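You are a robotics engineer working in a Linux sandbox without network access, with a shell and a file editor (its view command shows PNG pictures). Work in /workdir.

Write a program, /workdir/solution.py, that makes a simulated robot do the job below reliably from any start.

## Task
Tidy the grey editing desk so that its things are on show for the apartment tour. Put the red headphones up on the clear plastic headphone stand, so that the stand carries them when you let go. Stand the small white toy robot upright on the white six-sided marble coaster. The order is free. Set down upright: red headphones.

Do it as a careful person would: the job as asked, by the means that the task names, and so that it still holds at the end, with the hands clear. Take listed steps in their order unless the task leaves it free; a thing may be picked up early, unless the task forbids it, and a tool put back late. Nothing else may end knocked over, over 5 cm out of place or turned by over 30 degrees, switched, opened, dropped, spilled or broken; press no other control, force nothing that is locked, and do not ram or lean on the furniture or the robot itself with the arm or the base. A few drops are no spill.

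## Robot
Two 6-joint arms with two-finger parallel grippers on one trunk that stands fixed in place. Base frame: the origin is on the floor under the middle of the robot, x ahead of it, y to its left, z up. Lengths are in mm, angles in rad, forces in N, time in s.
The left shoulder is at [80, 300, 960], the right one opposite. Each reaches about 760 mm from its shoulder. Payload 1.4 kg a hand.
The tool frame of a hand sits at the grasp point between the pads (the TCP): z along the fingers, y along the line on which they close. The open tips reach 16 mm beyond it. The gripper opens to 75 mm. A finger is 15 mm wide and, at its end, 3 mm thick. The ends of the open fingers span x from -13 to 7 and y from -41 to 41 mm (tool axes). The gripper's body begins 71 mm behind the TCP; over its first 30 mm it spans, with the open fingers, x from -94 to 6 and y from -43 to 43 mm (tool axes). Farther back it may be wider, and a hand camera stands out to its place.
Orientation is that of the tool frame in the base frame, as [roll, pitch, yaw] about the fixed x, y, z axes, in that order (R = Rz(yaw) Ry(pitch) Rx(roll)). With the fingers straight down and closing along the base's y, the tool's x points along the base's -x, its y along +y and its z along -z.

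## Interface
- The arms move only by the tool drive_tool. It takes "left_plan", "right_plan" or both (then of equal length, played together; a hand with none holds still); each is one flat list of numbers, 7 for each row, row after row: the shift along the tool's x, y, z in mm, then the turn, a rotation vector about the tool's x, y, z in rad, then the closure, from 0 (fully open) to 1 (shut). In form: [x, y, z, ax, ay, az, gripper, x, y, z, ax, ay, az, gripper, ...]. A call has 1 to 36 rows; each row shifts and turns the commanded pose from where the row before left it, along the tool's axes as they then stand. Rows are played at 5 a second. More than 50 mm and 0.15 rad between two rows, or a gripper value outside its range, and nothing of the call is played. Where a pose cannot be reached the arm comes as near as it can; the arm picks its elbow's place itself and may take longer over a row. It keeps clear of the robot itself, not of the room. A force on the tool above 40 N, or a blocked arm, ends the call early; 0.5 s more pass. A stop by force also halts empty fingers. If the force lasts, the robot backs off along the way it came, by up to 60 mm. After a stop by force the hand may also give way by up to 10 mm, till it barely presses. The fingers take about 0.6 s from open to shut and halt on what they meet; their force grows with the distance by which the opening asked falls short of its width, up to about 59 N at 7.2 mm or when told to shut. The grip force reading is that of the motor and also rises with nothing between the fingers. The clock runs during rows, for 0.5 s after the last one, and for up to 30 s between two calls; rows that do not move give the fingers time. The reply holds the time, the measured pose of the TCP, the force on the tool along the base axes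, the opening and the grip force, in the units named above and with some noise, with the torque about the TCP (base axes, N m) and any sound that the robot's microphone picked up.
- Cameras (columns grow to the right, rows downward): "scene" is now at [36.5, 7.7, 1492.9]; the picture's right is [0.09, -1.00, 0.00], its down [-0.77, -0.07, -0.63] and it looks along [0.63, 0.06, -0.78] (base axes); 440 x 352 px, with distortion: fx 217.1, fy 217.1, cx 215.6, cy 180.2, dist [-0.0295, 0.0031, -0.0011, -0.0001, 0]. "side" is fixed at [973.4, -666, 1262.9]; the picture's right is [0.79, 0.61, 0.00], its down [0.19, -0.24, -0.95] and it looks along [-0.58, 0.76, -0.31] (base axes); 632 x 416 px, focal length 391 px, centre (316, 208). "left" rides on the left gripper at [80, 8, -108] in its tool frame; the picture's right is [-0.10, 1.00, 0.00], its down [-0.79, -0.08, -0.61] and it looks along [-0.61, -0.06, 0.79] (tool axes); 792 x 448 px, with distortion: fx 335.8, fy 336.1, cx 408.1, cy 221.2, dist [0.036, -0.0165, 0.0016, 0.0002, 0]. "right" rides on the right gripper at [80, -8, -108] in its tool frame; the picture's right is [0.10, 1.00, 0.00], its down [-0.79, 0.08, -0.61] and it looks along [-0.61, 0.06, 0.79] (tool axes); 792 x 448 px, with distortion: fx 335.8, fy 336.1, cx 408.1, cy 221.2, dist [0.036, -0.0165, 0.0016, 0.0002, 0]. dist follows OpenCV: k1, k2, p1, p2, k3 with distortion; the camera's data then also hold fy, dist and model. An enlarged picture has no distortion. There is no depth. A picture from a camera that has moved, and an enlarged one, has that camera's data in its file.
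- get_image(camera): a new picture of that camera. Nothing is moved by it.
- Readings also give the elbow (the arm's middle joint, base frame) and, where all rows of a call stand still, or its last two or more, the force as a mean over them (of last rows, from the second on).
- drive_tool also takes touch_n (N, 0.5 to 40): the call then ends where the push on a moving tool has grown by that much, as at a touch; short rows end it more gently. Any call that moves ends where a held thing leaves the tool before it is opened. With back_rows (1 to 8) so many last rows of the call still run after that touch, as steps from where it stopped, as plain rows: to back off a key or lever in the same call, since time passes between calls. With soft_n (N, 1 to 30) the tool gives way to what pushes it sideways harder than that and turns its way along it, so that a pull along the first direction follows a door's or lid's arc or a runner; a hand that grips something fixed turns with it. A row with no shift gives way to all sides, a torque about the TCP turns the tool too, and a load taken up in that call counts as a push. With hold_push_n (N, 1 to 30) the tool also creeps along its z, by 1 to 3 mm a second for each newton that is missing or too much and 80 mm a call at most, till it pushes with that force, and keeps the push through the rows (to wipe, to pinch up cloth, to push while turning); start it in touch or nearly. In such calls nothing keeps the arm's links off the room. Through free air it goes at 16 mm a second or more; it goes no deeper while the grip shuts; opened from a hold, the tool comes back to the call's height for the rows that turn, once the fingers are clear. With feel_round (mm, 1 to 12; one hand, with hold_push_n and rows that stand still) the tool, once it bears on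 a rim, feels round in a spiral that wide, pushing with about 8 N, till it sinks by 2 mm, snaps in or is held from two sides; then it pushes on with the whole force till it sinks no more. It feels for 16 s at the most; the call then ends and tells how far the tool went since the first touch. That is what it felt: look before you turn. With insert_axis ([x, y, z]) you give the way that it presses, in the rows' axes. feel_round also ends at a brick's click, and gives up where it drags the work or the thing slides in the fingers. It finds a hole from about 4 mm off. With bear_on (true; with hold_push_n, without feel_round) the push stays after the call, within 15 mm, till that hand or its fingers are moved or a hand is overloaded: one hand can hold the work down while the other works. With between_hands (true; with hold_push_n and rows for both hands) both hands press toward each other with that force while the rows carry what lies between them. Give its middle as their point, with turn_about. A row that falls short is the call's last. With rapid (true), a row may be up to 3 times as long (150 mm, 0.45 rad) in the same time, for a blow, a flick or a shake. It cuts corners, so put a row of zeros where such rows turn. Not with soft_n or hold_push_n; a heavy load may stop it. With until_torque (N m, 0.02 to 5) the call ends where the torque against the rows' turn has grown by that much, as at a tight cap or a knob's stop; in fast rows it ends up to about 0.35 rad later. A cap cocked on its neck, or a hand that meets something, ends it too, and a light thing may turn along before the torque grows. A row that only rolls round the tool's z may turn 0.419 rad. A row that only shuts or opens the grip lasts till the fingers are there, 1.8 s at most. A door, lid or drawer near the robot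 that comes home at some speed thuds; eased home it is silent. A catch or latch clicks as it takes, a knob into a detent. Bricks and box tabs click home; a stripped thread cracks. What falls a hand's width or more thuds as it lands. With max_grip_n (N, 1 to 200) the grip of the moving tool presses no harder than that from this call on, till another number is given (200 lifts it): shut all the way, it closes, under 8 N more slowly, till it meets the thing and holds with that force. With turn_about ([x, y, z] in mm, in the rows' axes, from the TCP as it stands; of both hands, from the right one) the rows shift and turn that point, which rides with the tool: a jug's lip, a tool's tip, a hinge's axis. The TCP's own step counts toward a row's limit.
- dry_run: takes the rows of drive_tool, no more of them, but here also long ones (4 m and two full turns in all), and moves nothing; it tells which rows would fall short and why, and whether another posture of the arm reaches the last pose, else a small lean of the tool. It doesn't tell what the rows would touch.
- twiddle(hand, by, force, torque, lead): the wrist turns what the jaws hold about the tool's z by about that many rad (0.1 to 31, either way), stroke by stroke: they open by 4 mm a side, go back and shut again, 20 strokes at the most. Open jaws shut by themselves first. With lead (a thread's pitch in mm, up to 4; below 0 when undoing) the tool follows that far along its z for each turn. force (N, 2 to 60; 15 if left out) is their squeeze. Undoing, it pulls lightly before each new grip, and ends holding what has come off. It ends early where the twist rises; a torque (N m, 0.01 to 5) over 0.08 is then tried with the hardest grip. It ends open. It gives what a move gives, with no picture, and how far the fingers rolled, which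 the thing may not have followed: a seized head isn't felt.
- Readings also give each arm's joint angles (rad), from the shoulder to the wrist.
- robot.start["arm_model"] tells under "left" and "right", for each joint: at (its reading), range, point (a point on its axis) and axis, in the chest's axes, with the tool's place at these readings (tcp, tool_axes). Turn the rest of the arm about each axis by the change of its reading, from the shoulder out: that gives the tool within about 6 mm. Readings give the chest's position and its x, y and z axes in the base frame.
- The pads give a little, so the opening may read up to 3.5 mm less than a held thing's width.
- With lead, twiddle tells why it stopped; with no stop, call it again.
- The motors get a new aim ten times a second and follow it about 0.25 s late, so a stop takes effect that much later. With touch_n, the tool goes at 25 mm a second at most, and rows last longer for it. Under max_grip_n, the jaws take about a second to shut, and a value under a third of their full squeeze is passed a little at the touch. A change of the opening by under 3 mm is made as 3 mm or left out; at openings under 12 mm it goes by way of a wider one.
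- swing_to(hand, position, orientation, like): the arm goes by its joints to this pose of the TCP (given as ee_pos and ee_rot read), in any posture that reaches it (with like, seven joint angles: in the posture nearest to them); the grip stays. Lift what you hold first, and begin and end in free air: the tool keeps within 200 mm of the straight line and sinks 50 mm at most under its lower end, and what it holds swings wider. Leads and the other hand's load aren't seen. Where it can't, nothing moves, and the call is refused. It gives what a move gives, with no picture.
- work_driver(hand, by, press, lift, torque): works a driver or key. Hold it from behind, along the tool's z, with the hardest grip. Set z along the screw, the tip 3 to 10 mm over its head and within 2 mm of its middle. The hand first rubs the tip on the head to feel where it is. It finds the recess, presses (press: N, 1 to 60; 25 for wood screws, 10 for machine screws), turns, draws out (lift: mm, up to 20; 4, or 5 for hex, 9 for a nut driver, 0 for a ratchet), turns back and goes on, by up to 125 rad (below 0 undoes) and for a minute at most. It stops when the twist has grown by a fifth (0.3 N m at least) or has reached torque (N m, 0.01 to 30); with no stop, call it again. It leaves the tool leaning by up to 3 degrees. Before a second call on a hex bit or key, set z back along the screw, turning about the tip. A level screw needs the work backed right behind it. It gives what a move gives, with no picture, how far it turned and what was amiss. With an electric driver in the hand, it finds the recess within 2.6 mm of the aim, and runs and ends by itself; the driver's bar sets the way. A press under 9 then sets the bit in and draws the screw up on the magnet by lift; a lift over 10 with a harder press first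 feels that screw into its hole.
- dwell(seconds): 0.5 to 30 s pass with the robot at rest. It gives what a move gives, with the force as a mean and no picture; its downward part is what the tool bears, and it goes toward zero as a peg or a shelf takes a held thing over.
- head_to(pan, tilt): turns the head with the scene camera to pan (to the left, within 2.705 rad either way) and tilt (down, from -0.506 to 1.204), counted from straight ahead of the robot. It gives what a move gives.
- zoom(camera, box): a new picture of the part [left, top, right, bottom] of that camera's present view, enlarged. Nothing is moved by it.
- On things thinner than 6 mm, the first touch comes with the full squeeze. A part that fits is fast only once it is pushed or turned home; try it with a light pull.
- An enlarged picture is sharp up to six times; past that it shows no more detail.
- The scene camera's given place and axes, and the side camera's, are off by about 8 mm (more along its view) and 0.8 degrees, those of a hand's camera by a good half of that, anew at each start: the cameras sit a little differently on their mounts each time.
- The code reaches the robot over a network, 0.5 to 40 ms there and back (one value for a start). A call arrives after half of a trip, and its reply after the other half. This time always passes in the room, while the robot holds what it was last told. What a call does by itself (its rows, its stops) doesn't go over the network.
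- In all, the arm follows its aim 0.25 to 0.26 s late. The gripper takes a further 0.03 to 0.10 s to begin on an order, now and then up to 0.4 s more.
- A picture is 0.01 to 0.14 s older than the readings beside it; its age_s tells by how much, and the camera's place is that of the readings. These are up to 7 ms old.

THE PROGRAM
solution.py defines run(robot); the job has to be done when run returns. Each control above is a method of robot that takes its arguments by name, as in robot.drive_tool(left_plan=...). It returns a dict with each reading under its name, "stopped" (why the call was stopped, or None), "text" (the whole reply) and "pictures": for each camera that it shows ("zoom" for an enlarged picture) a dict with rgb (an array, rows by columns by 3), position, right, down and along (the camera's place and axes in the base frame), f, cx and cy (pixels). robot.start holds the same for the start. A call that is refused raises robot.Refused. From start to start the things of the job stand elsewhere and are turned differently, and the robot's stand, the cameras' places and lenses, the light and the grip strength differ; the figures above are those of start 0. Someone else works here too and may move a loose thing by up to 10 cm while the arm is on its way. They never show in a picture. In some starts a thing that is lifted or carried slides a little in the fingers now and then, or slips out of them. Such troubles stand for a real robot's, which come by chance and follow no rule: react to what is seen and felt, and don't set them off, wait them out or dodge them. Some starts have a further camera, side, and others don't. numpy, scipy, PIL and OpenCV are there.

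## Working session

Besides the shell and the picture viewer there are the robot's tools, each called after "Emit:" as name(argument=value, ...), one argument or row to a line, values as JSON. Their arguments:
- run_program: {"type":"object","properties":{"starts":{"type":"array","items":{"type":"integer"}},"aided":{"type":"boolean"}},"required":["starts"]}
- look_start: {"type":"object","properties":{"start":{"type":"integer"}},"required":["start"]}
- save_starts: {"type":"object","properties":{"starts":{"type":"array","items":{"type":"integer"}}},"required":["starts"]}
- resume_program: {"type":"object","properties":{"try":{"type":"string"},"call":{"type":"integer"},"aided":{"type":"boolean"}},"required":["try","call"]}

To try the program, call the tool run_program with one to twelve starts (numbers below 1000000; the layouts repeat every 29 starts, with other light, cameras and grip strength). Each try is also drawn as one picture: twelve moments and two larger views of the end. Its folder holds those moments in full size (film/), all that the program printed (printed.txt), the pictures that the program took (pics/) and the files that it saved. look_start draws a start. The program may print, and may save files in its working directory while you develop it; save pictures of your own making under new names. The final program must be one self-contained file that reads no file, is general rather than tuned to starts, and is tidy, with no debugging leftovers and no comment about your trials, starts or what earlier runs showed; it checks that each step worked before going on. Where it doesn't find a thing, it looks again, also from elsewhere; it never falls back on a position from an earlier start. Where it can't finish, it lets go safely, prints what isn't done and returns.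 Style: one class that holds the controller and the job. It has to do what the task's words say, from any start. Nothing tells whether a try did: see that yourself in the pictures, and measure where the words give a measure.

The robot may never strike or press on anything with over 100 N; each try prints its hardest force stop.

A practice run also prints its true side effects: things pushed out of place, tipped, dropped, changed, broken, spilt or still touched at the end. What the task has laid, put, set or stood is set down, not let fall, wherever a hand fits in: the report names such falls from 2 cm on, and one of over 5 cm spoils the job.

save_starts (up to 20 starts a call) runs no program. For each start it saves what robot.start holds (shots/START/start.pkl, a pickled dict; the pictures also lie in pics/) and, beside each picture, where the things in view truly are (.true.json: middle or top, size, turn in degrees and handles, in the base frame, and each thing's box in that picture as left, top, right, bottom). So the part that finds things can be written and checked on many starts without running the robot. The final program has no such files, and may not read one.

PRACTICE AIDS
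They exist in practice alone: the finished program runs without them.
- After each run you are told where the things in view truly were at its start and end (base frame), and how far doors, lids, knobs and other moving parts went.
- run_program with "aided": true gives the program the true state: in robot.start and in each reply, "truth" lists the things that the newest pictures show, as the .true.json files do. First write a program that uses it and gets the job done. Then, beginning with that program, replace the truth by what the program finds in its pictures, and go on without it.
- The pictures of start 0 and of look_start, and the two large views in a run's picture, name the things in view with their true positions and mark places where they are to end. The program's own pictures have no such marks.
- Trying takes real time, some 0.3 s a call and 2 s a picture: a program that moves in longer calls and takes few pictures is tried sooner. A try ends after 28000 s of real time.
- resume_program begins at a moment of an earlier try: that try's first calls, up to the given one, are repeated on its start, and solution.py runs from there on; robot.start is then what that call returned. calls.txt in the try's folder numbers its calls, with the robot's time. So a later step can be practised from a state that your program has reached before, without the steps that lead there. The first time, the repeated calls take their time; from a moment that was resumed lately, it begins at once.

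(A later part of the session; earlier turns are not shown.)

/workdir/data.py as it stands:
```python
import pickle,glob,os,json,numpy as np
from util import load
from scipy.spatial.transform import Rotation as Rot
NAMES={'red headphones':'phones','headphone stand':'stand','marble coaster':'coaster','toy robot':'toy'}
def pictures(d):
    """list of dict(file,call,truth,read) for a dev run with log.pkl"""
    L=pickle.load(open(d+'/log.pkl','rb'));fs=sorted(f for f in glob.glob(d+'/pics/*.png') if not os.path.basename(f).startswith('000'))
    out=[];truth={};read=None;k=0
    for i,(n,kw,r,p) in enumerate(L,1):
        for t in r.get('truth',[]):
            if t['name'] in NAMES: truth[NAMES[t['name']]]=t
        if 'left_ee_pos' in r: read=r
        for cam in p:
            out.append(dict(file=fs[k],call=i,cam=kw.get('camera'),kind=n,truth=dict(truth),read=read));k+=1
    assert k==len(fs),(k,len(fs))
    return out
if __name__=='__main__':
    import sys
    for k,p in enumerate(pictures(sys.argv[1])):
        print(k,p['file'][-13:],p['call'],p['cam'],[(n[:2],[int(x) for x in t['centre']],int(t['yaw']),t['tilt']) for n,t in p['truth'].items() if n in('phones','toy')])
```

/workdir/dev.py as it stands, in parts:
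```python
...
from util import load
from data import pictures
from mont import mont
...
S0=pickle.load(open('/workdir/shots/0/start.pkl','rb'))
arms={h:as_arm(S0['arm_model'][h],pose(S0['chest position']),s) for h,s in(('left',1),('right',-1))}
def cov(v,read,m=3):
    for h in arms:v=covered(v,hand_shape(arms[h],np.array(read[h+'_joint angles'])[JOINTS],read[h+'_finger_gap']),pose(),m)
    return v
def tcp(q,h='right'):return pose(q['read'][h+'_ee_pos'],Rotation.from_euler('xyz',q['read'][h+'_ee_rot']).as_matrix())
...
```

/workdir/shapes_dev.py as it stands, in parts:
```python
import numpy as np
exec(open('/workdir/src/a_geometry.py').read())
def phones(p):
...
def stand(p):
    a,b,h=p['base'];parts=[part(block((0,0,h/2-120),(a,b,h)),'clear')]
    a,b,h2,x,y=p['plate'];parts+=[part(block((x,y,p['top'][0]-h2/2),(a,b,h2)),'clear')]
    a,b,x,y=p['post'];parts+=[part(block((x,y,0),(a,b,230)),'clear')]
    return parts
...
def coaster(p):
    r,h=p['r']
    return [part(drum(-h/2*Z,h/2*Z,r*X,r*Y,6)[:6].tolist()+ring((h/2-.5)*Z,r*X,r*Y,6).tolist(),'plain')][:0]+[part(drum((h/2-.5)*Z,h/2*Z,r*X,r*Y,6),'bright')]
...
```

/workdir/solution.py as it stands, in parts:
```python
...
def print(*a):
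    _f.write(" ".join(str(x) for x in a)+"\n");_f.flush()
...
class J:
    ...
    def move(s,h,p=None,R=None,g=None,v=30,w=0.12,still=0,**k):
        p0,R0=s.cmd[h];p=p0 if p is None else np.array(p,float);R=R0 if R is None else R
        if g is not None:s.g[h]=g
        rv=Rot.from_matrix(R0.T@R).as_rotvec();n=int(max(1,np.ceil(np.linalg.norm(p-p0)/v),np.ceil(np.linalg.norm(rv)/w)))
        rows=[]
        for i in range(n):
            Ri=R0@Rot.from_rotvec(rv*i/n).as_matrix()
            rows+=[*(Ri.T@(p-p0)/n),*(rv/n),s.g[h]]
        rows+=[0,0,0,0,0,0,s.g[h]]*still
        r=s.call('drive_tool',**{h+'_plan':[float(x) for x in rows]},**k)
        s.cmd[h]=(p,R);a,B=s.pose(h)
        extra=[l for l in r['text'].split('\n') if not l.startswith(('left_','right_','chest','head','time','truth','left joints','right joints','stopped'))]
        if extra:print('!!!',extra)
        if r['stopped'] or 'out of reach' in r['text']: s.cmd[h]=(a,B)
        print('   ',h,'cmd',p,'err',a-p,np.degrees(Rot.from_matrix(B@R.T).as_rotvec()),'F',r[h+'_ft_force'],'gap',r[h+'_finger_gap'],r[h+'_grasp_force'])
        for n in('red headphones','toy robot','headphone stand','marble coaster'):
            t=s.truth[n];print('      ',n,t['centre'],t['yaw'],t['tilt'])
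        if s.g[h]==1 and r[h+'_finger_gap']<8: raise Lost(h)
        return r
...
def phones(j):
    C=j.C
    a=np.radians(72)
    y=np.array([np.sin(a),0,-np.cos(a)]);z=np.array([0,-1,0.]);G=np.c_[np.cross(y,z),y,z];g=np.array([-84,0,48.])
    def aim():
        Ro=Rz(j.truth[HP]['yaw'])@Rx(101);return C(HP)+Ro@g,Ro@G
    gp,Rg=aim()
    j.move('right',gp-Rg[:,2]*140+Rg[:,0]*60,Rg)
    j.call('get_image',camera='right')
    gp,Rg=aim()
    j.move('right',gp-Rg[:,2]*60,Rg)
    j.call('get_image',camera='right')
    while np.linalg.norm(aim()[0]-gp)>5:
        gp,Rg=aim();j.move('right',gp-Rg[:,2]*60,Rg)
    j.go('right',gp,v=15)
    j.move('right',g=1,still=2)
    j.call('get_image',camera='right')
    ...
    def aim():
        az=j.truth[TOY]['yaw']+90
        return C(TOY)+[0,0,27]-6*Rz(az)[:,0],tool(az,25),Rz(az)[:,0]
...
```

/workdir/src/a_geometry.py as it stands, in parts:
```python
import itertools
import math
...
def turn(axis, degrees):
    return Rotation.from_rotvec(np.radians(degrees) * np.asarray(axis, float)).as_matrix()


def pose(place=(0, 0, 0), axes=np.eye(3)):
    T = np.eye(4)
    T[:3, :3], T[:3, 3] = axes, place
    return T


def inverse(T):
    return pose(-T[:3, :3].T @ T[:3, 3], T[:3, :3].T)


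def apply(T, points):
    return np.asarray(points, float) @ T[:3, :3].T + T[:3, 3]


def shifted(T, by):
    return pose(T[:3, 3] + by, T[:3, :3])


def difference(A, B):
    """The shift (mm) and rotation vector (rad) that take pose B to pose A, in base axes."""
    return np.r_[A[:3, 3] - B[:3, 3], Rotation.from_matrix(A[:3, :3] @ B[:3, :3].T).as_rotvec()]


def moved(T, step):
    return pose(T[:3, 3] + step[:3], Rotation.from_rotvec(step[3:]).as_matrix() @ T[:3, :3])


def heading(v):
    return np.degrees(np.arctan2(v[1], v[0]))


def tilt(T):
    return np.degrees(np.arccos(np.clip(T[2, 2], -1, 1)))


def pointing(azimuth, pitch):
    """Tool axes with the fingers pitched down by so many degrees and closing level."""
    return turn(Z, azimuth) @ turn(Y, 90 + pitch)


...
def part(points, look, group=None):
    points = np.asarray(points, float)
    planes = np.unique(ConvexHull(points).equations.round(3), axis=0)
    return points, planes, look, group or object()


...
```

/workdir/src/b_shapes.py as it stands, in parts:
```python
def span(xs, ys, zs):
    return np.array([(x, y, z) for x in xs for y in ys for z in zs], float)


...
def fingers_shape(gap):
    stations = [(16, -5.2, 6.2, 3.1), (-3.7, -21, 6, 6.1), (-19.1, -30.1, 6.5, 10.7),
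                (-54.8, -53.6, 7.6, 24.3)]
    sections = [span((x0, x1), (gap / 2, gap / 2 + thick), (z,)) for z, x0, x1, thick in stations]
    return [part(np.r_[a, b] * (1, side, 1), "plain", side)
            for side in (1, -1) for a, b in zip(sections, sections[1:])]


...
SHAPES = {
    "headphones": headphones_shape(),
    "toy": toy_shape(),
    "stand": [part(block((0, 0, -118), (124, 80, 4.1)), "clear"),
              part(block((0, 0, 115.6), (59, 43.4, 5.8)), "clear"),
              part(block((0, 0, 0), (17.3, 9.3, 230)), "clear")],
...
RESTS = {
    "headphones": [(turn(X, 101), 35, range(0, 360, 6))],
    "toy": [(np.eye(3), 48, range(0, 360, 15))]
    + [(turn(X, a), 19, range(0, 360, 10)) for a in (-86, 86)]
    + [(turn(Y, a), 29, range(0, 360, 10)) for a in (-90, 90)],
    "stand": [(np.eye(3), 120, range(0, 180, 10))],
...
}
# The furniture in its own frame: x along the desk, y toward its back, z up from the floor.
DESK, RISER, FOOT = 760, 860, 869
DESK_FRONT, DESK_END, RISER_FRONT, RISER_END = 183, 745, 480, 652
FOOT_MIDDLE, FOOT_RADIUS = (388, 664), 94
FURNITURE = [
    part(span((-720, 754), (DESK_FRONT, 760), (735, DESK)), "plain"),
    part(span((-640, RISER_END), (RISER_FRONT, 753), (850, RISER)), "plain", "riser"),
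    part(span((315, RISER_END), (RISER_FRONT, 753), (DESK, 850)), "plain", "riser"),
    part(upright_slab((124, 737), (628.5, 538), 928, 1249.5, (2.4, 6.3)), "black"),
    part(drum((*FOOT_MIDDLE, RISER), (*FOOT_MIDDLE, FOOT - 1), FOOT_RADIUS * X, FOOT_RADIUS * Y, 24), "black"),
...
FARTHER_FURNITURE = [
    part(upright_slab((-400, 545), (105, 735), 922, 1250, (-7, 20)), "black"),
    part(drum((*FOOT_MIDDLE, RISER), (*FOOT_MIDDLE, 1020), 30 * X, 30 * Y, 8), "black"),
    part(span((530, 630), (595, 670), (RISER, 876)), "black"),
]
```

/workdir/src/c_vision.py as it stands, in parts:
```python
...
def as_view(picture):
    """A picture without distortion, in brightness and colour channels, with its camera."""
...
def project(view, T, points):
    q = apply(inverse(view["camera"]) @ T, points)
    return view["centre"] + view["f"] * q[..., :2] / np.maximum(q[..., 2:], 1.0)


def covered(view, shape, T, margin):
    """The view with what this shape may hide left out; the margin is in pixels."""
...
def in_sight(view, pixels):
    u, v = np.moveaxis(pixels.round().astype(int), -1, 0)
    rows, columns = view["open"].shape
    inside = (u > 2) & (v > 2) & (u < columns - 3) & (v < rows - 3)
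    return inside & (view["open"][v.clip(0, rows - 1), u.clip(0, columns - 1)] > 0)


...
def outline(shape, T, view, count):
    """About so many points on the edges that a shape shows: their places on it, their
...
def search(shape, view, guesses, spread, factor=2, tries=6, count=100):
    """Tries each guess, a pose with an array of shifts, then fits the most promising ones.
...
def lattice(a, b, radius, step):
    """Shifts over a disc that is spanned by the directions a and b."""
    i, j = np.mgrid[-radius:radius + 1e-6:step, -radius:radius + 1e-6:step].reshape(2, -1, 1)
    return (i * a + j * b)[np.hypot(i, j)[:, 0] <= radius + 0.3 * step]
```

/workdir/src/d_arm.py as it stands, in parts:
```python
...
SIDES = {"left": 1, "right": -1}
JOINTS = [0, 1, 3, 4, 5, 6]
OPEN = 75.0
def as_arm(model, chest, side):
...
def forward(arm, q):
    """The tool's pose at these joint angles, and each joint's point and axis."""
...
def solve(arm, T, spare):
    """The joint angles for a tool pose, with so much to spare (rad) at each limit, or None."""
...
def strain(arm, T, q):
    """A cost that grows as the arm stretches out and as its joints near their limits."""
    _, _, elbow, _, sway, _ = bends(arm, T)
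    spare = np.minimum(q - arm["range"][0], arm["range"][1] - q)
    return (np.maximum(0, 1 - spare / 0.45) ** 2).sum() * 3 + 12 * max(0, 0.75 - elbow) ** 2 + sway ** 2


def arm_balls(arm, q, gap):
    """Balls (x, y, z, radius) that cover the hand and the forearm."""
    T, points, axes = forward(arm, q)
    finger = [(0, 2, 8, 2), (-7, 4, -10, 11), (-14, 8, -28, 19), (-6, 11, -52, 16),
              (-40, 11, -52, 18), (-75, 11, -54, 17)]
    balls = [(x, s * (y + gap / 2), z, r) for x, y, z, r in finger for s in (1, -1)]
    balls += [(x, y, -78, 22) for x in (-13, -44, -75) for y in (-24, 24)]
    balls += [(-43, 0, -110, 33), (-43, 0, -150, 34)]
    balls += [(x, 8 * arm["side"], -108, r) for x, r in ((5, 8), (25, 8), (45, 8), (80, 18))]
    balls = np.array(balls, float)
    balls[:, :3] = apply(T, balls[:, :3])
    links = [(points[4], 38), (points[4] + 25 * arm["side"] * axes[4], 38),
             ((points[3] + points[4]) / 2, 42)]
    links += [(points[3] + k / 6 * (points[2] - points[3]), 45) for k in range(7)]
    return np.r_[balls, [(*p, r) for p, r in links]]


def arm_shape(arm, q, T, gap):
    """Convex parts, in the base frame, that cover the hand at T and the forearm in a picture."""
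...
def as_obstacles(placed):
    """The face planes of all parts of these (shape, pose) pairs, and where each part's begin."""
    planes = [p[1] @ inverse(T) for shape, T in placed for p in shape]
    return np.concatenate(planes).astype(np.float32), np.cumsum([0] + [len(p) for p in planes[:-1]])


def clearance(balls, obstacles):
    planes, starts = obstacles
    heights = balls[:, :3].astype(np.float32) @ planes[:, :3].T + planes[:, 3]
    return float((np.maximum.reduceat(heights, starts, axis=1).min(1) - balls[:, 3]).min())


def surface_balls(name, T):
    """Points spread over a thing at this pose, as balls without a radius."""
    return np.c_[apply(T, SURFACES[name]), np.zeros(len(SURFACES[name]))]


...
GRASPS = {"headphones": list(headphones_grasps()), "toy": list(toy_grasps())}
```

```bash
cd /workdir && grep -B8 -A30 'out of reach' runs/007_start*/dev.txt | grep -E 'cmd|reach' | cut -c1-260 | head -40; cat t1.py | head -60
```

```text
runs/007_start116/dev.txt-    left cmd [644.4 -71.8 893. ] err [-1.7  3.1 -1.4] [ 0.5  0.3 -0.2] F [-1.0, -0.2, -1.4] gap 52.5 29.4
runs/007_start116/dev.txt:!!! ['left hand out of reach, approached as far as the arm can: row 3 (row 3: the arm is stretched; short by 12.0 mm and 0.0 rad)']
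runs/007_start116/dev.txt-    left cmd [686.6 -98.6 873. ] err [-7.9  6.4  8.6] [-0.1 -0.5 -0.2] F [-3.3, 2.7, 1.6] gap 52.5 28.8
runs/007_start116/dev.txt-    left cmd [678.7 -92.2 874.6] err [-2.2  1.5 -1.6] [0.6 1.  0. ] F [-7.0, 3.9, 1.2] gap 52.5 28.9
runs/007_start116/dev.txt-    left cmd [678.7 -92.2 867.6] err [-0.6  0.2 -6.4] [0.2 0.3 0. ] F [5.0, -3.8, -1.1] gap 52.5 28.9
runs/007_start116/dev.txt-    left cmd [678.7 -92.2 860.6] err [ -1.6   0.5 -13.3] [0.7 1.1 0. ] F [9.3, -5.4, -1.9] gap 52.5 29.2
runs/007_start116/dev.txt-    left cmd [678.7 -92.2 853.6] err [ 1.7 -1.4 -1.5] [-0.2 -0.3  0.1] F [8.3, -3.8, -0.5] gap 52.5 28.7
runs/007_start19/dev.txt-    right cmd [ 758.3 -406.   960. ] err [-2.1 -5.4 -9.8] [-1.   2.8 -0.8] F [5.5, -2.1, -0.4] gap 30.9 57.0
runs/007_start19/dev.txt:!!! ["right hand out of reach, approached as far as the arm can: row 1 (row 1: the arm can't take that pose from this posture; short by 0.0 mm and 0.052 rad)"]
runs/007_start19/dev.txt-    right cmd [ 758.3 -406.   960. ] err [ -2.8  -6.2 -11.4] [-1.1  3.2 -0.9] F [0.4, -1.4, -0.4] gap 55.9 0.1
runs/007_start19/dev.txt-    right cmd [ 676.5 -399.5  948.6] err [2.4 5.4 3.2] [0.1 0.8 0.2] F [5.7, -0.7, -1.6] gap 55.9 0.1
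runs/007_start19/dev.txt-    right cmd [ 330. -360.  970.] err [2.2 5.6 7.7] [-0.3  0.4  0.2] F [0.1, 2.1, -4.4] gap 74.9 0.0
runs/007_start19/dev.txt-    left cmd [593.2 142.1 984. ] err [-1.1  1.2  5.1] [-0.4 -0.2  0.1] F [1.2, 0.0, 1.7] gap 75.0 0.0
runs/007_start19/dev.txt-    left cmd [653.1 138.9 954. ] err [-1.8  0.4  3.1] [-0.2 -0.2  0.3] F [-10.0, 3.1, -0.7] gap 75.0 0.0
runs/007_start19/dev.txt-    left cmd [ 645.1 -115.3  893. ] err [-3.6  2.5 -2.3] [ 0.6  0.7 -0.2] F [-6.9, 6.0, 0.6] gap 53.3 27.4
runs/007_start19/dev.txt:!!! ['left hand out of reach, approached as far as the arm can: row 1 (row 1: the arm is stretched; short by 3.0 mm and 0.0 rad)']
runs/007_start19/dev.txt-    left cmd [ 685.8 -144.2  873. ] err [-34.7  24.2  -2.7] [ 1.5  2.  -0.1] F [0.1, 1.5, -1.3] gap 53.3 27.4
runs/007_start19/dev.txt-    left cmd [ 651.1 -120.   863.3] err [2.1 0.2 5.3] [-0.5 -0.7  0.1] F [6.5, -3.9, -1.5] gap 53.3 27.7
runs/007_start19/dev.txt-    left cmd [ 651.1 -120.   856.3] err [ 3.1 -1.6 13.7] [-0.7 -1.  -0. ] F [-0.8, 1.2, -0.3] gap 53.3 27.7
runs/007_start19/dev.txt-    left cmd [ 651.1 -120.   849.3] err [ 4.1 -2.3 18.6] [-1.1 -1.5 -0.1] F [-1.0, -0.5, 1.5] gap 53.3 27.6
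runs/007_start19/dev.txt-    left cmd [ 651.1 -120.   842.3] err [ 2.5 -1.6 11.2] [-0.6 -0.9 -0. ] F [-4.1, 3.5, 1.3] gap 53.3 27.7
runs/007_start22/dev.txt:!!! ['right hand out of reach, approached as far as the arm can: row 11 (row 11: joint 4 at its end (1 is at the shoulder); short by 11.0 mm and 0.017 rad)']
runs/007_start22/dev.txt-    right cmd [435.1 -57.1 933.2] err [ -1.4 -11.2   5. ] [-0.3 -2.4  0.3] F [-8.7, -3.4, -1.3] gap 74.9 0.2
runs/007_start22/dev.txt-    right cmd [477.  -72.8 843.7] err [-6.3  2.6  0.1] [-0.3  0.9  0. ] F [-5.4, -2.4, 0.8] gap 74.9 0.1
runs/007_start22/dev.txt-    right cmd [468.9 -64.7 784.8] err [-1.   0.5  2.6] [ 0.  -0.2  0.3] F [-0.7, -0.7, 1.5] gap 74.9 0.1
runs/007_start22/dev.txt-    right cmd [469.9 -65.2 782.3] err [-3.2  0.2  0.4] [-0.1  0.2  0.3] F [2.6, 0.3, 1.2] gap 74.9 0.1
runs/007_start22/dev.txt-    right cmd [472.2 -64.9 784.4] err [-4.8 -1.  -2. ] [-0.2  0.5  0.1] F [-12.0, -3.8, 1.0] gap 74.9 0.0
runs/007_start5/dev.txt:!!! ['right hand out of reach, approached as far as the arm can: row 11 (row 11: joint 4 at its end (1 is at the shoulder); short by 11.0 mm and 0.035 rad)']
runs/007_start5/dev.txt-    right cmd [435.1 -57.1 933.2] err [ 2.1 -9.8  2.6] [-0.1 -3.4  0.6] F [-13.1, -6.4, -4.0] gap 75.2 0.1
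runs/007_start5/dev.txt-    right cmd [477.  -72.8 843.7] err [-9.8 -0.3 -2.9] [-0.7  1.5 -0.1] F [-12.4, -3.9, 0.6] gap 75.2 0.1
runs/007_start5/dev.txt-    right cmd [468.9 -64.7 784.8] err [-12.4  -2.7  -7.2] [-0.1  2.5 -0.1] F [10.4, 3.8, -0.5] gap 75.2 0.0
runs/007_start5/dev.txt-    right cmd [481.3 -62.  792.1] err [-10.5  -1.4  -0.5] [ 0.3  1.5 -0.1] F [-11.8, -4.6, 1.0] gap 75.2 0.1
runs/007_start5/dev.txt-    right cmd [479.5 -63.3 785.3] err [-10.4  -1.5  -1.7] [ 0.2  1.9 -0.3] F [8.8, 3.9, -0.8] gap 75.2 0.0
from dev import *
for d in GOOD[:3]:
    L=pickle.load(open(d+'/log.pkl','rb'));E=[]
    for n,k,r,p in L:
        if 'left_ee_pos' in r:
            for h in arms:
                T=pose(r[h+'_ee_pos'],Rotation.from_euler('xyz',r[h+'_ee_rot']).as_matrix());q=solve(arms[h],T,-.1)
                if q is not None:E.append(np.r_[np.degrees(q-np.array(r[h+'_joint angles'])[JOINTS]),dT(forward(arms[h],q)[0],T)])
    print(len(E),np.abs(E).max(0))
print(arms['left']['senses'],arms['right']['senses'],arms['left']['links'],arms['left']['wrist'],arms['left']['bends'])
print(np.round(GRASPS['headphones'][0][1],2).tolist(),np.round(GRASPS['toy'][0][1],2).tolist(),[len(v) for v in SURFACES.values()],[sum(len(p[1]) for p in s) for s in SHAPES.values()])
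```

```bash
cd /workdir && python - <<'E'
import re
p='src/d_arm.py';s=open(p).read()
s=s.replace('''def arm_balls(arm, q, gap):
    """Balls (x, y, z, radius) that cover the hand and the forearm."""
    T, points, axes = forward(arm, q)
''','''def arm_balls(arm, q, T, gap):
    """Balls (x, y, z, radius) that cover the hand at T and the forearm; six at the tips come first."""
    _, points, axes = forward(arm, q)
''')
open(p,'w').write(s)
p='src/a_geometry.py';s=open(p).read()
s=s.replace('''def heading(v):''','''def turned(T, axis, degrees, about):
    R = turn(axis, degrees)
    return pose(about - R @ about, R) @ T


def apart(A, B):
    """How far apart two poses are in mm, with a turn counted at arm's length."""
    step = difference(A, B)
    return max(np.linalg.norm(step[:3]), 260 * np.linalg.norm(step[3:]))


def between(A, B, share, pivot=np.eye(4)):
    """The pose that share of the way from A to B, on which a pivot riding on them goes straight."""
    return moved(A @ pivot, share * difference(B @ pivot, A @ pivot)) @ inverse(pivot)


def path_through(poses, pivot):
    path = [poses[0]]
    for A, B in zip(poses, poses[1:]):
        count = int(apart(A, B) / 18) + 1
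        path += [between(A, B, k / count, pivot) for k in range(1, count + 1)]
    return path


def milestones(path):
    return np.cumsum([0] + [apart(A, B) + 1e-6 for A, B in zip(path, path[1:])])


def paced(path, speed):
    """Poses along a path that ease in and out and are at most so many mm apart."""
    along = milestones(path)
    t = np.linspace(0, 1, int(1.35 * along[-1] / speed) + 2)[1:]
    marks = np.interp((t - 0.35 * np.sin(math.tau * t) / math.tau) * along[-1], along, range(len(path)))
    return [between(path[k], path[k + 1], mark - k)
            for mark, k in zip(marks, np.minimum(marks.astype(int), len(path) - 2))]


def heading(v):''')
open(p,'w').write(s)
p='src/b_shapes.py';s=open(p).read()
s=s.replace('''# The furniture in its own frame''','''LEANS = {"headphones": [(turn(X, a), height, range(0, 360, 10))
                        for a, height in ((85, 44), (65, 70), (45, 90), (20, 108))]}
# The furniture in its own frame''')
open(p,'w').write(s)
p='dev.py';s=open(p).read()
s=s.replace("hand_shape(arms[h],np.array(read[h+'_joint angles'])[JOINTS],read[h+'_finger_gap'])","arm_shape(arms[h],np.array(read[h+'_joint angles'])[JOINTS],tcp(dict(read=read),h),read[h+'_finger_gap'])").replace("[a-d]_","[a-e]_")
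open(p,'w').write(s)
E
cat > src/e_controller.py <<'E'
# ---------------------------------------------------------------- the job
BASES = {"headphones": "stand", "toy": "coaster"}
SQUEEZE = {"headphones": 200, "toy": 30}
HEAD_TURNS = [(-0.1, 0.85), (0.15, 0.8), (-0.3, 0.95)]
PARKS = {"left": pose((330, 330, 980), pointing(5, 60)), "right": pose((330, -360, 970), pointing(-10, 60))}
LOOKOUTS = {"right": pose((560, -380, 1090), pointing(25, 80)), "left": pose((450, 130, 1060), pointing(-20, 75))}
APPROACH = [pose(place) for place in ((30, 0, -130), (0, 0, -70), (0, 0, -38), (0, 0, 0))]
HUNG = 25       # the middle of the hung headphones above that of the stand
STOOD = 53.5    # the middle of the standing toy above that of the coaster
LIFT = 28       # the height at which the band passes over the stand's plate
CROWN, SLOT = 95 * Z, -95 * Z    # on the headphones: under the band's top, and between the cups
FIRM, LOOSE = (20, 20, 2, 1.5, 1.5, 10), (15, 15, 10, 8, 8, 10)
SEEN, PLAIN = 0.55, 0.7    # shares of its edges by which a thing counts as seen, and as beyond doubt


class DeskTidier:
    """Hangs the headphones on their stand and stands the toy on its coaster.

    All poses are in the frame of the head camera, levelled by the furniture. A step that does not
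    work out raises RuntimeError; the job then gets its hands clear, looks again and starts anew."""

    def __init__(self, robot):
        self.robot, self.reading = robot, robot.start
        chest = pose(robot.start["chest position"], np.array(robot.start["chest axes"]).T)
        self.arms = {hand: as_arm(robot.start["arm_model"][hand], chest, side) for hand, side in SIDES.items()}
        self.aim = {hand: self.read(hand) for hand in SIDES}
        self.closure = dict.fromkeys(SIDES, 0.0)
        self.lean = {hand: pose() for hand in SIDES}
        self.bias = np.zeros(3)
        self.mounts = {camera: (pose(), 0.0) for camera in ("scene", *SIDES)}
        self.scene = self.room = None
        self.things = {}
        self.hand = self.held = self.grip = None

    # ------------------------------------------------------------ readings

    def call(self, control, **arguments):
        try:
            reply = getattr(self.robot, control)(**arguments)
        except self.robot.Refused as refusal:
            raise RuntimeError(f"{control} was refused: {refusal}") from refusal
        if "left_ee_pos" in reply:
            self.reading = reply
        return reply

    def read(self, hand):
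        axes = Rotation.from_euler("xyz", self.reading[hand + "_ee_rot"]).as_matrix()
        return pose(self.reading[hand + "_ee_pos"], axes)

    def tool(self, hand):
        """Where the tool is, once its reading is put right by what the cameras have shown."""
        return shifted(self.read(hand) @ self.lean[hand], self.bias)

    def as_read(self, hand, T):
        return shifted(T, -self.bias) @ inverse(self.lean[hand])

    def joints(self, hand):
        return np.array(self.reading[hand + "_joint angles"])[JOINTS]

    def gap(self, hand):
        return self.reading[hand + "_finger_gap"]

    def load(self):
        return self.tool(self.hand) @ self.grip

    def arm_parts(self, hand):
        return arm_shape(self.arms[hand], self.joints(hand), self.tool(hand), self.gap(hand))

    # ------------------------------------------------------------ moving

    def drive(self, hand, poses, **options):
        """Plays one row for each pose. The soft arm keeps the lead that its command has now."""
        lead = difference(self.aim[hand], self.read(hand))
        aims = [self.aim[hand]] + [moved(self.as_read(hand, T), lead) for T in poses]
        steps = [difference(inverse(A) @ B, pose()) for A, B in zip(aims, aims[1:])]
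        for first in range(0, len(steps), 36):
            rows = [float(v) for step in steps[first:first + 36] for v in (*step, self.closure[hand])]
            reply = self.call("drive_tool", **{hand + "_plan": rows}, **options)
            short = reply["stopped"] or "out of reach" in reply["text"]
            self.aim[hand] = self.read(hand) if short else aims[first + len(rows) // 7]
            if self.held and self.gap(self.hand) < 12:
                name, self.held = self.held, None
                raise RuntimeError(f"the {name} slipped out of the fingers")
            if reply["stopped"]:
                raise RuntimeError(f"the {hand} arm was stopped: {reply['stopped']}")
            if short:
                return

    def pivot(self):
        return pose(self.grip[:3, 3]) if self.held else pose()

    def glide(self, hand, goal, speed=15):
        self.drive(hand, paced(path_through([self.tool(hand), goal], self.pivot()), speed))

    def settle(self, hand, goal, tolerance, speed=15):
        """Goes straight to a pose and makes up for sag and friction. Gives the distance left."""
        for _ in range(4):
            self.glide(hand, goal, speed)
            left = np.linalg.norm(((self.tool(hand) - goal) @ self.pivot())[:3, 3])
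            if left < tolerance:
                break
        return left

    def set_fingers(self, hand, closure, **options):
        self.closure[hand] = closure
        self.drive(hand, [self.tool(hand)] * 4, **options)

    def obstacles(self, hand, without=None):
        other = next(h for h in SIDES if h != hand)
        placed = [(SHAPES[name], T) for name, T in self.things.items() if name != without]
        return as_obstacles(placed + [(FURNITURE + FARTHER_FURNITURE, self.room),
                                      ([part(p, "plain") for p, in self.arm_parts(other)], pose())])

    def room_at(self, hand, T, obstacles):
        """How far the arm and its load keep from the obstacles; minus infinity if out of reach."""
        q = solve(self.arms[hand], self.as_read(hand, T), 0.02)
        if q is None:
            return -np.inf
        balls = arm_balls(self.arms[hand], q, T, self.gap(hand))
        if self.held:
            balls = np.r_[balls, surface_balls(self.held, T @ self.grip)]
        return clearance(balls, obstacles)

    def detours(self, hand, start, goal):
        """Lists of poses from start to goal, the short ones that keep a load low over the desk first."""
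        arm, chance, found = self.arms[hand], np.random.default_rng(0), []
        first, last = self.joints(hand), solve(arm, self.as_read(hand, goal), 0)
        for k in range(400):
            size, vias = 10 + k / 3, []
            for share in ((0.5,), (0.3, 0.7))[k % 2]:
                T = between(start, goal, share, self.pivot())
                if k % 4 > 1 and last is not None:
                    T = shifted(forward(arm, first + share * (last - first))[0], self.bias)
                vias.append(moved(T, chance.normal(0, 1, 6) * size / (1, 1, 1, 350, 350, 350)))
            _, depth, height = apply(inverse(self.room), [(T @ self.pivot())[:3, 3] for T in vias]).T
            risk = height.max() / 2 + 2 * max(0, DESK_FRONT + 90 - depth.min())
            found.append((milestones([start, *vias, goal])[-1] + bool(self.held) * risk, [start, *vias, goal]))
        return [poses for _, poses in sorted(found, key=lambda entry: entry[0])]

    def route(self, hand, goal):
        """A free path to a pose. It may begin and end near things, as long as it draws away."""
        start, obstacles = self.tool(hand), self.obstacles(hand)
        first, last = (self.room_at(hand, T, obstacles) - 3 for T in (start, goal))

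        def is_free(poses, margin):
            if any(self.room_at(hand, T, obstacles) < min(margin, first, last) for T in poses[1:-1]):
                return False
            path = path_through(poses, self.pivot())
            along = milestones(path)
            needed = np.minimum(max(first, -10) + 0.2 * along, last + 0.2 * (along[-1] - along))
            return all(self.room_at(hand, path[k], obstacles) > min(margin, needed[k])
                       for k in sorted(range(1, len(path)), key=lambda k: k % 4))

        if is_free([start, goal], 25):
            return path_through([start, goal], self.pivot())
        for margin, poses in itertools.product((25, 12), self.detours(hand, start, goal)):
            if is_free(poses, margin):
                return path_through(poses, self.pivot())
        raise RuntimeError(f"the {hand} arm finds no free way")

    def travel(self, hand, goal):
        self.drive(hand, paced(self.route(hand, goal), 36))
        if apart(self.tool(hand), goal) > 45:
            raise RuntimeError(f"the {hand} arm did not arrive")

    # ------------------------------------------------------------ looking

    def scene_view(self, points=None):
        """A view from the head without the arms, enlarged round these points if any are given."""
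        if points is None:
            picture = self.call("get_image", camera="scene")["pictures"]["scene"]
        else:
            pixels, size = project(self.scene, pose(), points), np.array(self.scene["open"].shape[::-1])
            half = np.clip(np.ptp(pixels, axis=0) / 2 + 8, size / 12, size / 2)
            middle = np.clip((pixels.min(0) + pixels.max(0)) / 2, half, size - half)
            box = [int(v) for v in (*(middle - half), *(middle + half))]
            picture = self.call("zoom", camera="scene", box=box)["pictures"]["zoom"]
        view = as_view(picture)
        view["camera"] = view["camera"] @ self.mounts["scene"][0]
        for hand in SIDES:
            view = covered(view, self.arm_parts(hand), pose(), view["f"] / 80)
        return view

    def close_view(self, *placed):
        return self.scene_view(np.concatenate([apply(T, p[0]) for name, T in placed for p in SHAPES[name]]))

    def hand_view(self, hand):
        """A view from a hand. The open fingers in it show how the camera sits on its mount."""
        view = as_view(self.call("get_image", camera=hand)["pictures"][hand])
        given = inverse(self.read(hand)) @ view["camera"]
        if self.gap(hand) > OPEN - 5:
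            upper = dict(view, camera=given, open=view["open"] * (np.arange(len(view["open"])) < 320)[:, None])
            guesses = [(pose(z * Z), lattice(X, Y, 12, 1.5)) for z in (-6, -2, 2, 6)]
            fingers, score = search(fingers_shape(self.gap(hand)), upper, guesses, (4, 4, 4, 0.5, 0.5, 0.5), 3)
            if score > max(0.5, self.mounts[hand][1]):
                self.mounts[hand] = inverse(given) @ inverse(fingers) @ given, score
        view["camera"] = self.tool(hand) @ given @ self.mounts[hand][0]
        return covered(view, self.arm_parts(hand), pose(), 5)

    def find_room(self):
        """Finds the desk and the monitor on it, and levels the head camera by them."""
        guesses = [(pose(axes=turn(Z, a)), lattice(X, Y, 180, 8)) for a in np.arange(-63, -26, 1.5)]
        for pan, nod in HEAD_TURNS:
            self.call("head_to", pan=pan, tilt=nod)
            view = self.scene_view()
            found, score = search(FURNITURE, view, guesses, (30, 30, 12, 1, 1, 3), 1, 4, 500)
            if score > 0.5:
                self.room = pose((*found[:2, 3], 0), turn(Z, heading(found[:3, 0])))
                self.scene = dict(view, camera=self.room @ inverse(found) @ view["camera"])
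                self.mounts["scene"] = inverse(view["camera"]) @ self.scene["camera"], score
                return
        raise RuntimeError("the desk can't be made out")

    def grounded(self, name, points):
        """These points, put down on what lies under them."""
        x, y, _ = apply(inverse(self.room), points).T
        level = np.where((y > RISER_FRONT) & (x < RISER_END), RISER, DESK)
        level[np.hypot(x - FOOT_MIDDLE[0], y - FOOT_MIDDLE[1]) < FOOT_RADIUS] = FOOT
        if name == "toy" and "coaster" in self.things:
            level[np.linalg.norm(points[:, :2] - self.things["coaster"][:2, 3], axis=1) < 52] = DESK + 11
        return np.c_[points[:, :2], level]

    def rested(self, name, T):
        """The resting pose that is close to this pose, or None."""
        for axes, height, _ in RESTS[name]:
            up, place = T[:3, :3] @ axes[2], self.grounded(name, T[None, :3, 3])[0] + height * Z
            if up[2] > math.cos(math.radians(9)) and abs(place[2] - T[2, 3]) < 22:
                return pose(place, Rotation.from_rotvec(np.cross(up, Z)).as_matrix() @ T[:3, :3])
        return None

    def without_others(self, view, name, near):
        """The view with what stands in front of a place left out."""
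        placed = {**self.things, **({self.held: self.load()} if self.held else {})}
        eye = view["camera"][:3, 3]
        for other in set(BASES) & set(placed) - {name}:
            if np.linalg.norm(placed[other][:3, 3] - eye) < np.linalg.norm(near - eye) + 60:
                view = covered(view, SHAPES[other], placed[other], view["f"] / 250)
        return view

    def seek(self, name, view, patches):
        """Looks for a thing over some patches of spots, first in the likeliest ways to lie."""
        def guesses(rests):
            return [(pose(height * Z, turn(Z, yaw) @ axes), spots)
                    for axes, height, yaws in rests for yaw in yaws for spots in patches]

        rests = RESTS[name]
        rounds = [(guesses(rests[:1]), FIRM), (guesses(rests[1:]), FIRM)]
        if name == "headphones" and "stand" in self.things:
            hook = self.things["stand"][:3, 3] + HUNG * Z
            rounds.append(([(pose(hook, turn(Z, heading(hook) + yaw)), lattice(X, Y, 24, 4))
                            for yaw in range(0, 181, 6)], LOOSE))
        if name in BASES:
            rounds.append((guesses(rests[:1] + LEANS.get(name, [])), LOOSE))
        best = None, 0.0
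        for tried, spread in rounds:
            T, score = search(SHAPES[name], view, tried, spread, count=70)
            if score > best[1] + 0.04 * (spread is LOOSE):
                best = T, score
            if best[1] > PLAIN:
                break
        return best

    def confirm(self, name, near, view=None):
        """Looks closely for a thing near a pose, and notes where it is if it's there."""
        view = self.without_others(view or self.close_view((name, near)), name, near[:3, 3])
        rested = self.rested(name, near)
        T, score = fit(SHAPES[name], *((near, view, LOOSE) if rested is None else (rested, view, FIRM)))
        if score < PLAIN:
            spots = self.grounded(name, near[:3, 3] + lattice(X, Y, 24, 3))
            T, score = max((T, score), self.seek(name, view, [spots]), key=lambda entry: entry[1])
        if score > SEEN:
            self.things[name] = T
        return score > SEEN

    def outlooks(self):
        """Views of the desk: all of it, its parts, and then from the hands."""
        for xs in ((100, DESK_END), (-60, 300), (200, 550), (450, DESK_END)):
            yield self.scene_view(apply(self.room, span(xs, (DESK_FRONT, 640), (DESK, RISER + 60))))
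        for hand in () if self.held else LOOKOUTS:
            self.travel(hand, LOOKOUTS[hand])
            view = self.hand_view(hand)
            self.travel(hand, PARKS[hand])
            yield view

    def locate(self, name):
        """Finds a thing where it was last seen, or else anywhere on the desk."""
        if name in self.things and self.confirm(name, self.things[name]):
            return
        self.things.pop(name, None)
        grid = np.mgrid[-60:DESK_END:5, DESK_FRONT:700:5, 0:1].reshape(3, -1).T
        spots = self.grounded(name, apply(self.room, grid))
        for view in self.outlooks():
            shown = spots[in_sight(view, project(view, pose(), spots + 30 * Z))]
            T, score = self.seek(name, view, np.array_split(shown, 3))
            if score > 0.42 and self.confirm(name, T):
                return
            if score > PLAIN:
                self.things[name] = T
                return
        raise RuntimeError(f"the {name} can't be found")

    def sight(self, hand, name, doubt, sure):
        """Sees a thing from a hand. If its place is sure, the hand's pose is put right by it."""
        view, known = self.hand_view(hand), self.things[name]
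        guesses = [(shifted(turned(known, Z, yaw, known[:3, 3]), z * Z), lattice(X, Y, doubt, 3))
                   for yaw in (-14, -7, 0, 7, 14) for z in (-doubt / 4, 0, doubt / 4)]
        T, score = search(SHAPES[name], view, guesses, (15, 15, 15, 4, 4, 6), 3)
        if score < 0.45:
            raise RuntimeError(f"the {name} is not where it was seen")
        in_hand, rested = inverse(self.tool(hand)) @ T, self.rested(name, T)
        if rested is not None:
            lean = self.lean[hand] @ pose(axes=(in_hand @ inverse(rested) @ self.tool(hand))[:3, :3].T)
            if Rotation.from_matrix(lean[:3, :3]).magnitude() < 0.12:
                self.lean[hand] = lean
            if sure:
                self.bias += (*known[:2, 3], rested[2, 3]) - (self.tool(hand) @ in_hand)[:3, 3]
        self.things[name] = self.tool(hand) @ in_hand

    def check_grip(self, view):
        """Measures how the held thing sits in the fingers: it may have slid or turned in them."""
        tool, load = self.tool(self.hand), self.load()
        if self.held == "toy":
            view, factor, shifts = self.hand_view(self.hand), 4, lattice(tool[:3, 0], tool[:3, 2], 26, 2)
        else:
            factor, shifts = 2, lattice(*view["camera"][:3, :2].T, 32, 4)
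        guesses = [(turned(load, tool[:3, 1], angle, tool[:3, 3]), shifts) for angle in range(-48, 49, 6)]
        T, score = search(SHAPES[self.held], view, guesses, (6, 6, 6, 4, 4, 4), factor, 4)
        if score < 0.45:
            raise RuntimeError(f"the {self.held} can't be made out in the hand")
        self.grip = inverse(tool) @ T

    def watch(self):
        """Looks again at the held thing and at its base. Gives how far either has shifted."""
        base = BASES[self.held]
        grip, stood = self.grip, self.things[base]
        view = self.close_view((base, stood), *[(self.held, self.load())] * (self.held == "headphones"))
        self.check_grip(view)
        if not self.confirm(base, stood, view):
            view = self.without_others(view, base, stood[:3, 3])
            edges = project(view, stood, outline(SHAPES[base], stood, view, 100)[0])
            if in_sight(view, edges).mean() > 0.45:
                self.locate(base)
        return max(apart(grip, self.grip) / 2, np.linalg.norm((self.things[base] - stood)[:3, 3]))

    # ------------------------------------------------------------ planning

    def effort(self, hand, poses, obstacles):
        """The cost of having the open hand at these poses; infinite if one is out of reach or tight."""
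        arm, joints = self.arms[hand], []
        for T in poses:
            joints.append(solve(arm, self.as_read(hand, T), 0.07))
            if joints[-1] is None:
                return np.inf
        cost = 0
        for q, T in zip(joints, poses):
            balls = arm_balls(arm, q, T, OPEN)
            free = min(clearance(balls[:6], obstacles) + 7, clearance(balls[6:], obstacles))
            if free < 8:
                return np.inf
            cost = max(cost, strain(arm, self.as_read(hand, T), q) + 5 * max(0, 1 - free / 30) ** 2)
        return cost

    def takings(self, name, T, ways, obstacles):
        """Those ways (cost, hand, grasp, opening) by which a thing at T can be taken, best first."""
        found = []
        for cost, hand, grasp, opening in ways:
            poses = [T @ grasp @ step for step in APPROACH[::-1]] + [shifted(T @ grasp, 35 * Z)]
            found.append((cost + self.effort(hand, poses, obstacles[hand]), hand, grasp, opening))
        return sorted((way for way in found if way[0] < np.inf), key=lambda way: way[0])

    def hover(self, name, goal):
        """Where the held thing waits before it is hung or stood at its goal."""
        if name == "headphones" and tilt(goal) < 45:
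            return shifted(goal, LIFT * Z + 105 * goal[:3, 1])
        return shifted(goal, 40 * Z)

    def ends(self, name, hand, grip):
        """The poses, with their costs, in which a thing may end on its base."""
        middle = self.things[BASES[name]][:3, 3]
        if name == "headphones":
            best = heading(middle - self.scene["camera"][:3, 3]) + 90 - 15 * SIDES[hand]
            return [((yaw / 12) ** 2, pose(middle + HUNG * Z, turn(Z, best + yaw))) for yaw in range(-36, 37, 6)]
        inward = turn(Z, heading(self.arms[hand]["points"][0] - middle))[:, 0]
        return [(inset / 10 + abs(tip), pose(middle + STOOD * Z + inset * inward,
                                            turn(Z, yaw) @ turn(grip[1, :3], tip)))
                for yaw in range(0, 360, 10) for inset in (0, 8, 16) for tip in (0, -5, 5)]

    def best_end(self, name, hand, grip, ends, obstacles):
        """The least cost and the pose among these ends for a thing that is held like this."""
        best, to_tool = (np.inf, None), inverse(grip)
        for cost, goal in sorted(ends, key=lambda end: end[0]):
            if cost < best[0] and solve(self.arms[hand], self.as_read(hand, goal @ to_tool), 0.07) is not None:
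                hover = self.hover(name, goal)
                poses = [goal @ to_tool, hover @ to_tool, goal @ to_tool @ APPROACH[1]]
                cost += self.effort(hand, poses + [shifted(poses[0], LIFT * Z)], obstacles)
                if cost < best[0] and clearance(surface_balls(name, hover), obstacles) > 12:
                    best = cost, goal
        return best

    def stopovers(self, name, near):
        """Poses, with their costs, in which a thing can rest on a free part of the desk."""
        others = as_obstacles([(SHAPES[n], T) for n, T in self.things.items() if n != name] + [(FURNITURE[1:], self.room)])
        spots = apply(self.room, span(range(120, 700, 60), ((DESK_FRONT + RISER_FRONT) / 2,), (DESK,)))
        found = [(np.linalg.norm(spot - near) / 100 + 2 * (number > 0), pose(spot + height * Z, turn(Z, yaw) @ axes))
                 for spot in spots for number, (axes, height, _) in enumerate(RESTS[name])
                 for yaw in range(0, 360, 30)]
        free = 15 if name == "headphones" else 60
        return sorted((stop for stop in found if clearance(surface_balls(name, stop[1]), others) > free),
                      key=lambda stop: stop[0])

    def finishing_ways(self, name, ways, obstacles):
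        """These ways to hold a thing, with the cost of bringing it onto its base added."""
        for cost, hand, grasp, opening in ways:
            grip = inverse(grasp)
            cost += self.best_end(name, hand, grip, self.ends(name, hand, grip), obstacles[hand])[0]
            if cost < np.inf:
                yield cost, hand, grasp, opening

    def plan(self, name):
        """The hand, grasp and opening to take a thing with, and a stopover if one grasp won't do."""
        obstacles = {hand: self.obstacles(hand, name) for hand in SIDES}
        ways = [(cost, hand, grasp, opening) for cost, grasp, opening in GRASPS[name] for hand in SIDES]
        takings = self.takings(name, self.things[name], ways, obstacles)
        direct = list(itertools.islice(self.finishing_ways(name, takings, obstacles), 8))
        if direct:
            return *min(direct, key=lambda way: way[0])[1:], None
        finishers = list(self.finishing_ways(name, ways, obstacles))
        for _, stop in self.stopovers(name, self.things[name][:3, 3]):
            bringers = self.takings(name, stop, takings, obstacles)
            if bringers and self.takings(name, stop, finishers, obstacles):
                return *bringers[0][1:], stop
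        raise RuntimeError(f"no hand can take the {name} to the {BASES[name]}")

    # ------------------------------------------------------------ handling

    def pick(self, name, hand, grasp, opening):
        self.hand = hand
        self.travel(hand, self.things[name] @ grasp @ APPROACH[0])
        was = self.things[name]
        sure = self.confirm(name, was)
        if apart(was, self.things[name]) > 60:
            raise RuntimeError(f"the {name} has been moved")
        for step, doubt, tolerance in zip(APPROACH[1:], (42, 15, 12), (8, 4, 2.5)):
            self.sight(hand, name, doubt, sure)
            left = self.settle(hand, self.things[name] @ grasp @ step, tolerance)
        if left > 7:
            raise RuntimeError(f"the hand does not get to the {name}")
        self.set_fingers(hand, 1.0, max_grip_n=SQUEEZE[name])
        if abs(self.gap(hand) - opening) > 10:
            raise RuntimeError(f"the fingers missed the {name}")
        self.held, self.grip = name, inverse(self.tool(hand)) @ self.things.pop(name)

    def draw_clear(self):
        """Lifts the held thing off what it is on, or takes it back from the stand."""
        hand, load = self.hand, self.load()
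        if self.held == "headphones" and tilt(load) < 45 and "stand" in self.things:
            hook = self.things["stand"][:3, 3] + HUNG * Z
            if np.linalg.norm((load[:3, 3] - hook)[:2]) < 70:
                self.settle(hand, shifted(self.tool(hand), (hook[2] + LIFT - load[2, 3]) * Z), 5, 8)
                self.glide(hand, shifted(self.tool(hand), 100 * load[:3, 1] * (1, 1, 0)), 10)
        elif self.room_at(hand, self.tool(hand), self.obstacles(hand)) < 15:
            back = -10 * self.tool(hand)[:3, 2] * (1, 1, 0)
            self.settle(hand, shifted(self.tool(hand), 30 * Z + back), 10, 12)

    def carry(self, ends, look):
        """Takes the held thing to the best of some ends, looking on the way. Gives that end."""
        hand = self.hand
        look()
        for _ in range(6):
            _, goal = self.best_end(self.held, hand, self.grip, ends(), self.obstacles(hand))
            if goal is None:
                raise RuntimeError(f"the {self.held} can't be put there as it is held")
            path = self.route(hand, self.hover(self.held, goal) @ inverse(self.grip))
            for leg in np.array_split(path[1:], len(path) // 10 + 1):
                self.drive(hand, paced([self.tool(hand), *leg], 28))
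                if look() > 15:
                    break
            else:
                return goal
        raise RuntimeError(f"the {self.held} or the place for it keeps shifting")

    def lower(self, height):
        """Lowers the held thing till it is carried, which should be at about this height."""
        heights = [self.load()[2, 3]]
        fewest = int((heights[0] - height + 8) / 6) + 1
        for step in range(1, fewest + 7):
            self.glide(self.hand, shifted(self.tool(self.hand), -6 * Z), 9)
            heights.append(self.load()[2, 3])
            if step >= max(fewest, 2) and heights[-3] - heights[-1] < 4 and heights[-1] < height + 20:
                return
            if heights[-1] < height - 22:
                break
        raise RuntimeError(f"the {self.held} did not come to rest where it should")

    def let_go(self):
        hand, name = self.hand, self.held
        self.things[name], self.held = self.load(), None
        self.set_fingers(hand, 0.25 if name == "headphones" else 0.0)
        self.glide(hand, self.tool(hand) @ pose(-75 * Z), 15)
        self.closure[hand] = 0.0

    def hang(self, goal):
        """Slides the slot between the cups over the stand's post and lowers the band on its plate."""
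        for back in (70, 45, 25, 12, 3):
            for _ in range(7):
                hung = pose(self.things["stand"][:3, 3] + HUNG * Z, goal[:3, :3])
                self.glide(self.hand, hung @ pose((0, back, LIFT)) @ inverse(self.grip), 12)
                self.watch()
                hung = pose(self.things["stand"][:3, 3] + HUNG * Z, goal[:3, :3])
                if np.linalg.norm((hung - goal)[:2, 3]) > 20:
                    raise RuntimeError("the stand has moved")
                slot, crown = apply(inverse(hung) @ self.load(), [SLOT, CROWN])
                if abs(slot[0]) < (3 if 10 < back < 50 else 6) and np.abs(crown - CROWN - (0, back, LIFT)).max() < 8:
                    break
            else:
                raise RuntimeError("the headphones don't line up with the stand")
        self.lower(hung[2, 3])
        self.watch()
        if not self.is_on_base("headphones", self.load()):
            raise RuntimeError("the band does not lie on the stand")

    def set_down(self, goal, look):
        for _ in range(4):
            self.settle(self.hand, shifted(goal, 14 * Z) @ inverse(self.grip), 5, 12)
            if look() < 6:
                break
        self.lower(goal[2, 3])

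    def deliver(self):
        """Puts the held thing on its base, and lets go once it is seen to be there."""
        name = self.held
        self.draw_clear()
        if BASES[name] not in self.things:
            self.locate(BASES[name])
        goal = self.carry(lambda: self.ends(name, self.hand, self.grip), self.watch)
        if name == "headphones":
            self.hang(goal)
        else:
            self.set_down(goal, self.watch)
            self.watch()
            if not self.is_on_base(name, self.load()):
                raise RuntimeError("the toy does not stand on the coaster")
        self.let_go()

    def put_aside(self, stop=None):
        """Sets the held thing down on the desk: at this stopover if it can, else where it is free."""
        def ends():
            return [(0, stop)] * (stop is not None) + [
                (cost + 20, T) for cost, T in self.stopovers(self.held, self.load()[:3, 3])]

        def look():
            grip = self.grip
            with contextlib.suppress(RuntimeError):
                self.check_grip(self.close_view((self.held, self.load())))
            return apart(grip, self.grip) / 2

        self.draw_clear()
        self.set_down(self.carry(ends, look), look)
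        self.let_go()

    def clear_hands(self):
        """Backs the empty hands off whatever they are at and parks them, open, out of the view."""
        for hand in SIDES:
            if self.room is None:
                self.drive(hand, paced(path_through(
                    [self.tool(hand), shifted(self.tool(hand), 50 * Z), PARKS[hand]], pose()), 30))
            elif apart(self.tool(hand), PARKS[hand]) > 45:
                if self.closure[hand] and self.gap(hand) > 12:
                    self.set_fingers(hand, 0.0)
                if self.closure[hand] or self.room_at(hand, self.tool(hand), self.obstacles(hand)) < 12:
                    self.glide(hand, shifted(self.tool(hand) @ pose(-60 * Z), 15 * Z))
                self.closure[hand] = 0.0
                self.travel(hand, PARKS[hand])

    # ------------------------------------------------------------ the whole job

    def is_on_base(self, name, T):
        middle = self.things[BASES[name]][:3, 3]
        if name == "headphones":
            off = apply(T, CROWN) - (middle + HUNG * Z + CROWN)
            return tilt(T) < 20 and np.linalg.norm(off[:2]) < 22 and -15 < off[2] < 20
        off = T[:3, 3] - (middle + STOOD * Z)
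        return tilt(T) < 12 and np.linalg.norm(off[:2]) < 27 and abs(off[2]) < 20

    def survey(self, name):
        """With the hands clear, finds a thing and its base, and what else may be in the way."""
        self.clear_hands()
        if self.room is None:
            self.find_room()
        for other in ("stand", "coaster", *BASES):
            try:
                self.locate(other)
            except RuntimeError:
                if other in (name, BASES[name]):
                    raise

    def see_to(self, name, attempts):
        """Works on one thing till it is seen on its base with the hands clear. Tells if it is."""
        setbacks = 0
        for attempt in range(attempts + 1):
            try:
                if self.held and (setbacks > 1 or self.held != name or attempt == attempts):
                    self.put_aside()
                if not self.held:
                    setbacks = 0
                    self.survey(name)
                    if self.is_on_base(name, self.things[name]):
                        return True
                    if attempt == attempts:
                        break
                    *way, stop = self.plan(name)
                    self.pick(name, *way)
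                    if stop is not None:
                        self.put_aside(stop)
                        continue
                self.deliver()
            except RuntimeError as setback:
                print(f"Setback: {setback}.")
                setbacks += 1
        return False

    def give_up(self):
        """Sets down what is still held on whatever lies under it, and gets the hands clear."""
        with contextlib.suppress(RuntimeError):
            if self.held:
                load = self.load()
                lowest = surface_balls(self.held, load)[:, 2].min()
                self.lower(load[2, 3] - lowest + self.grounded(self.held, load[None, :3, 3])[0, 2])
        with contextlib.suppress(RuntimeError):
            if self.held:
                self.let_go()
            self.clear_hands()

    def work(self):
        done = {name: self.see_to(name, 8) for name in BASES}
        if not (all(done.values()) and all(self.is_on_base(n, self.things.get(n, pose())) for n in BASES)):
            done = {name: self.see_to(name, 3) for name in BASES}
        self.give_up()
        for name, base in BASES.items():
            print(f"{'Done' if done[name] else 'Not done'}: the {name} on the {base}.")


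def run(robot):
    DeskTidier(robot).work()
E
sed -i 's/^import itertools$/import contextlib\nimport itertools/' src/a_geometry.py
cat > build.sh <<'E'
#!/bin/bash
# build.sh [dev]
cd /workdir
python - "$1" <<'P'
import sys,glob
t=[open(f).read().strip('\n') for f in sorted(glob.glob('src/[a-e]_*.py'))]
s=open('src/head.txt').read()+t[0]+'\n\n\n'+'\n\n\n'.join(t[1:])+'\n'
if sys.argv[1]: s+='\n\n'+open('src/z_dev.py').read()
if sys.argv[1] not in('','dev'): s+='\n\n'+open('src/%s.py'%sys.argv[1]).read()
open('solution.py','w').write(s)
P
python -m py_compile solution.py && wc -l solution.py
E
chmod +x build.sh
cat > src/head.txt <<'E'
"""Hangs the red headphones on the clear stand and stands the toy robot on the marble coaster.

Things are found by fitting the edges of simple shapes to the camera pictures. Grasps and routes are
planned with the arms' kinematics, and each step is checked by sight or feel before the next begins.
Lengths are in mm."""
E
./build.sh
```

```text
1221 solution.py
```

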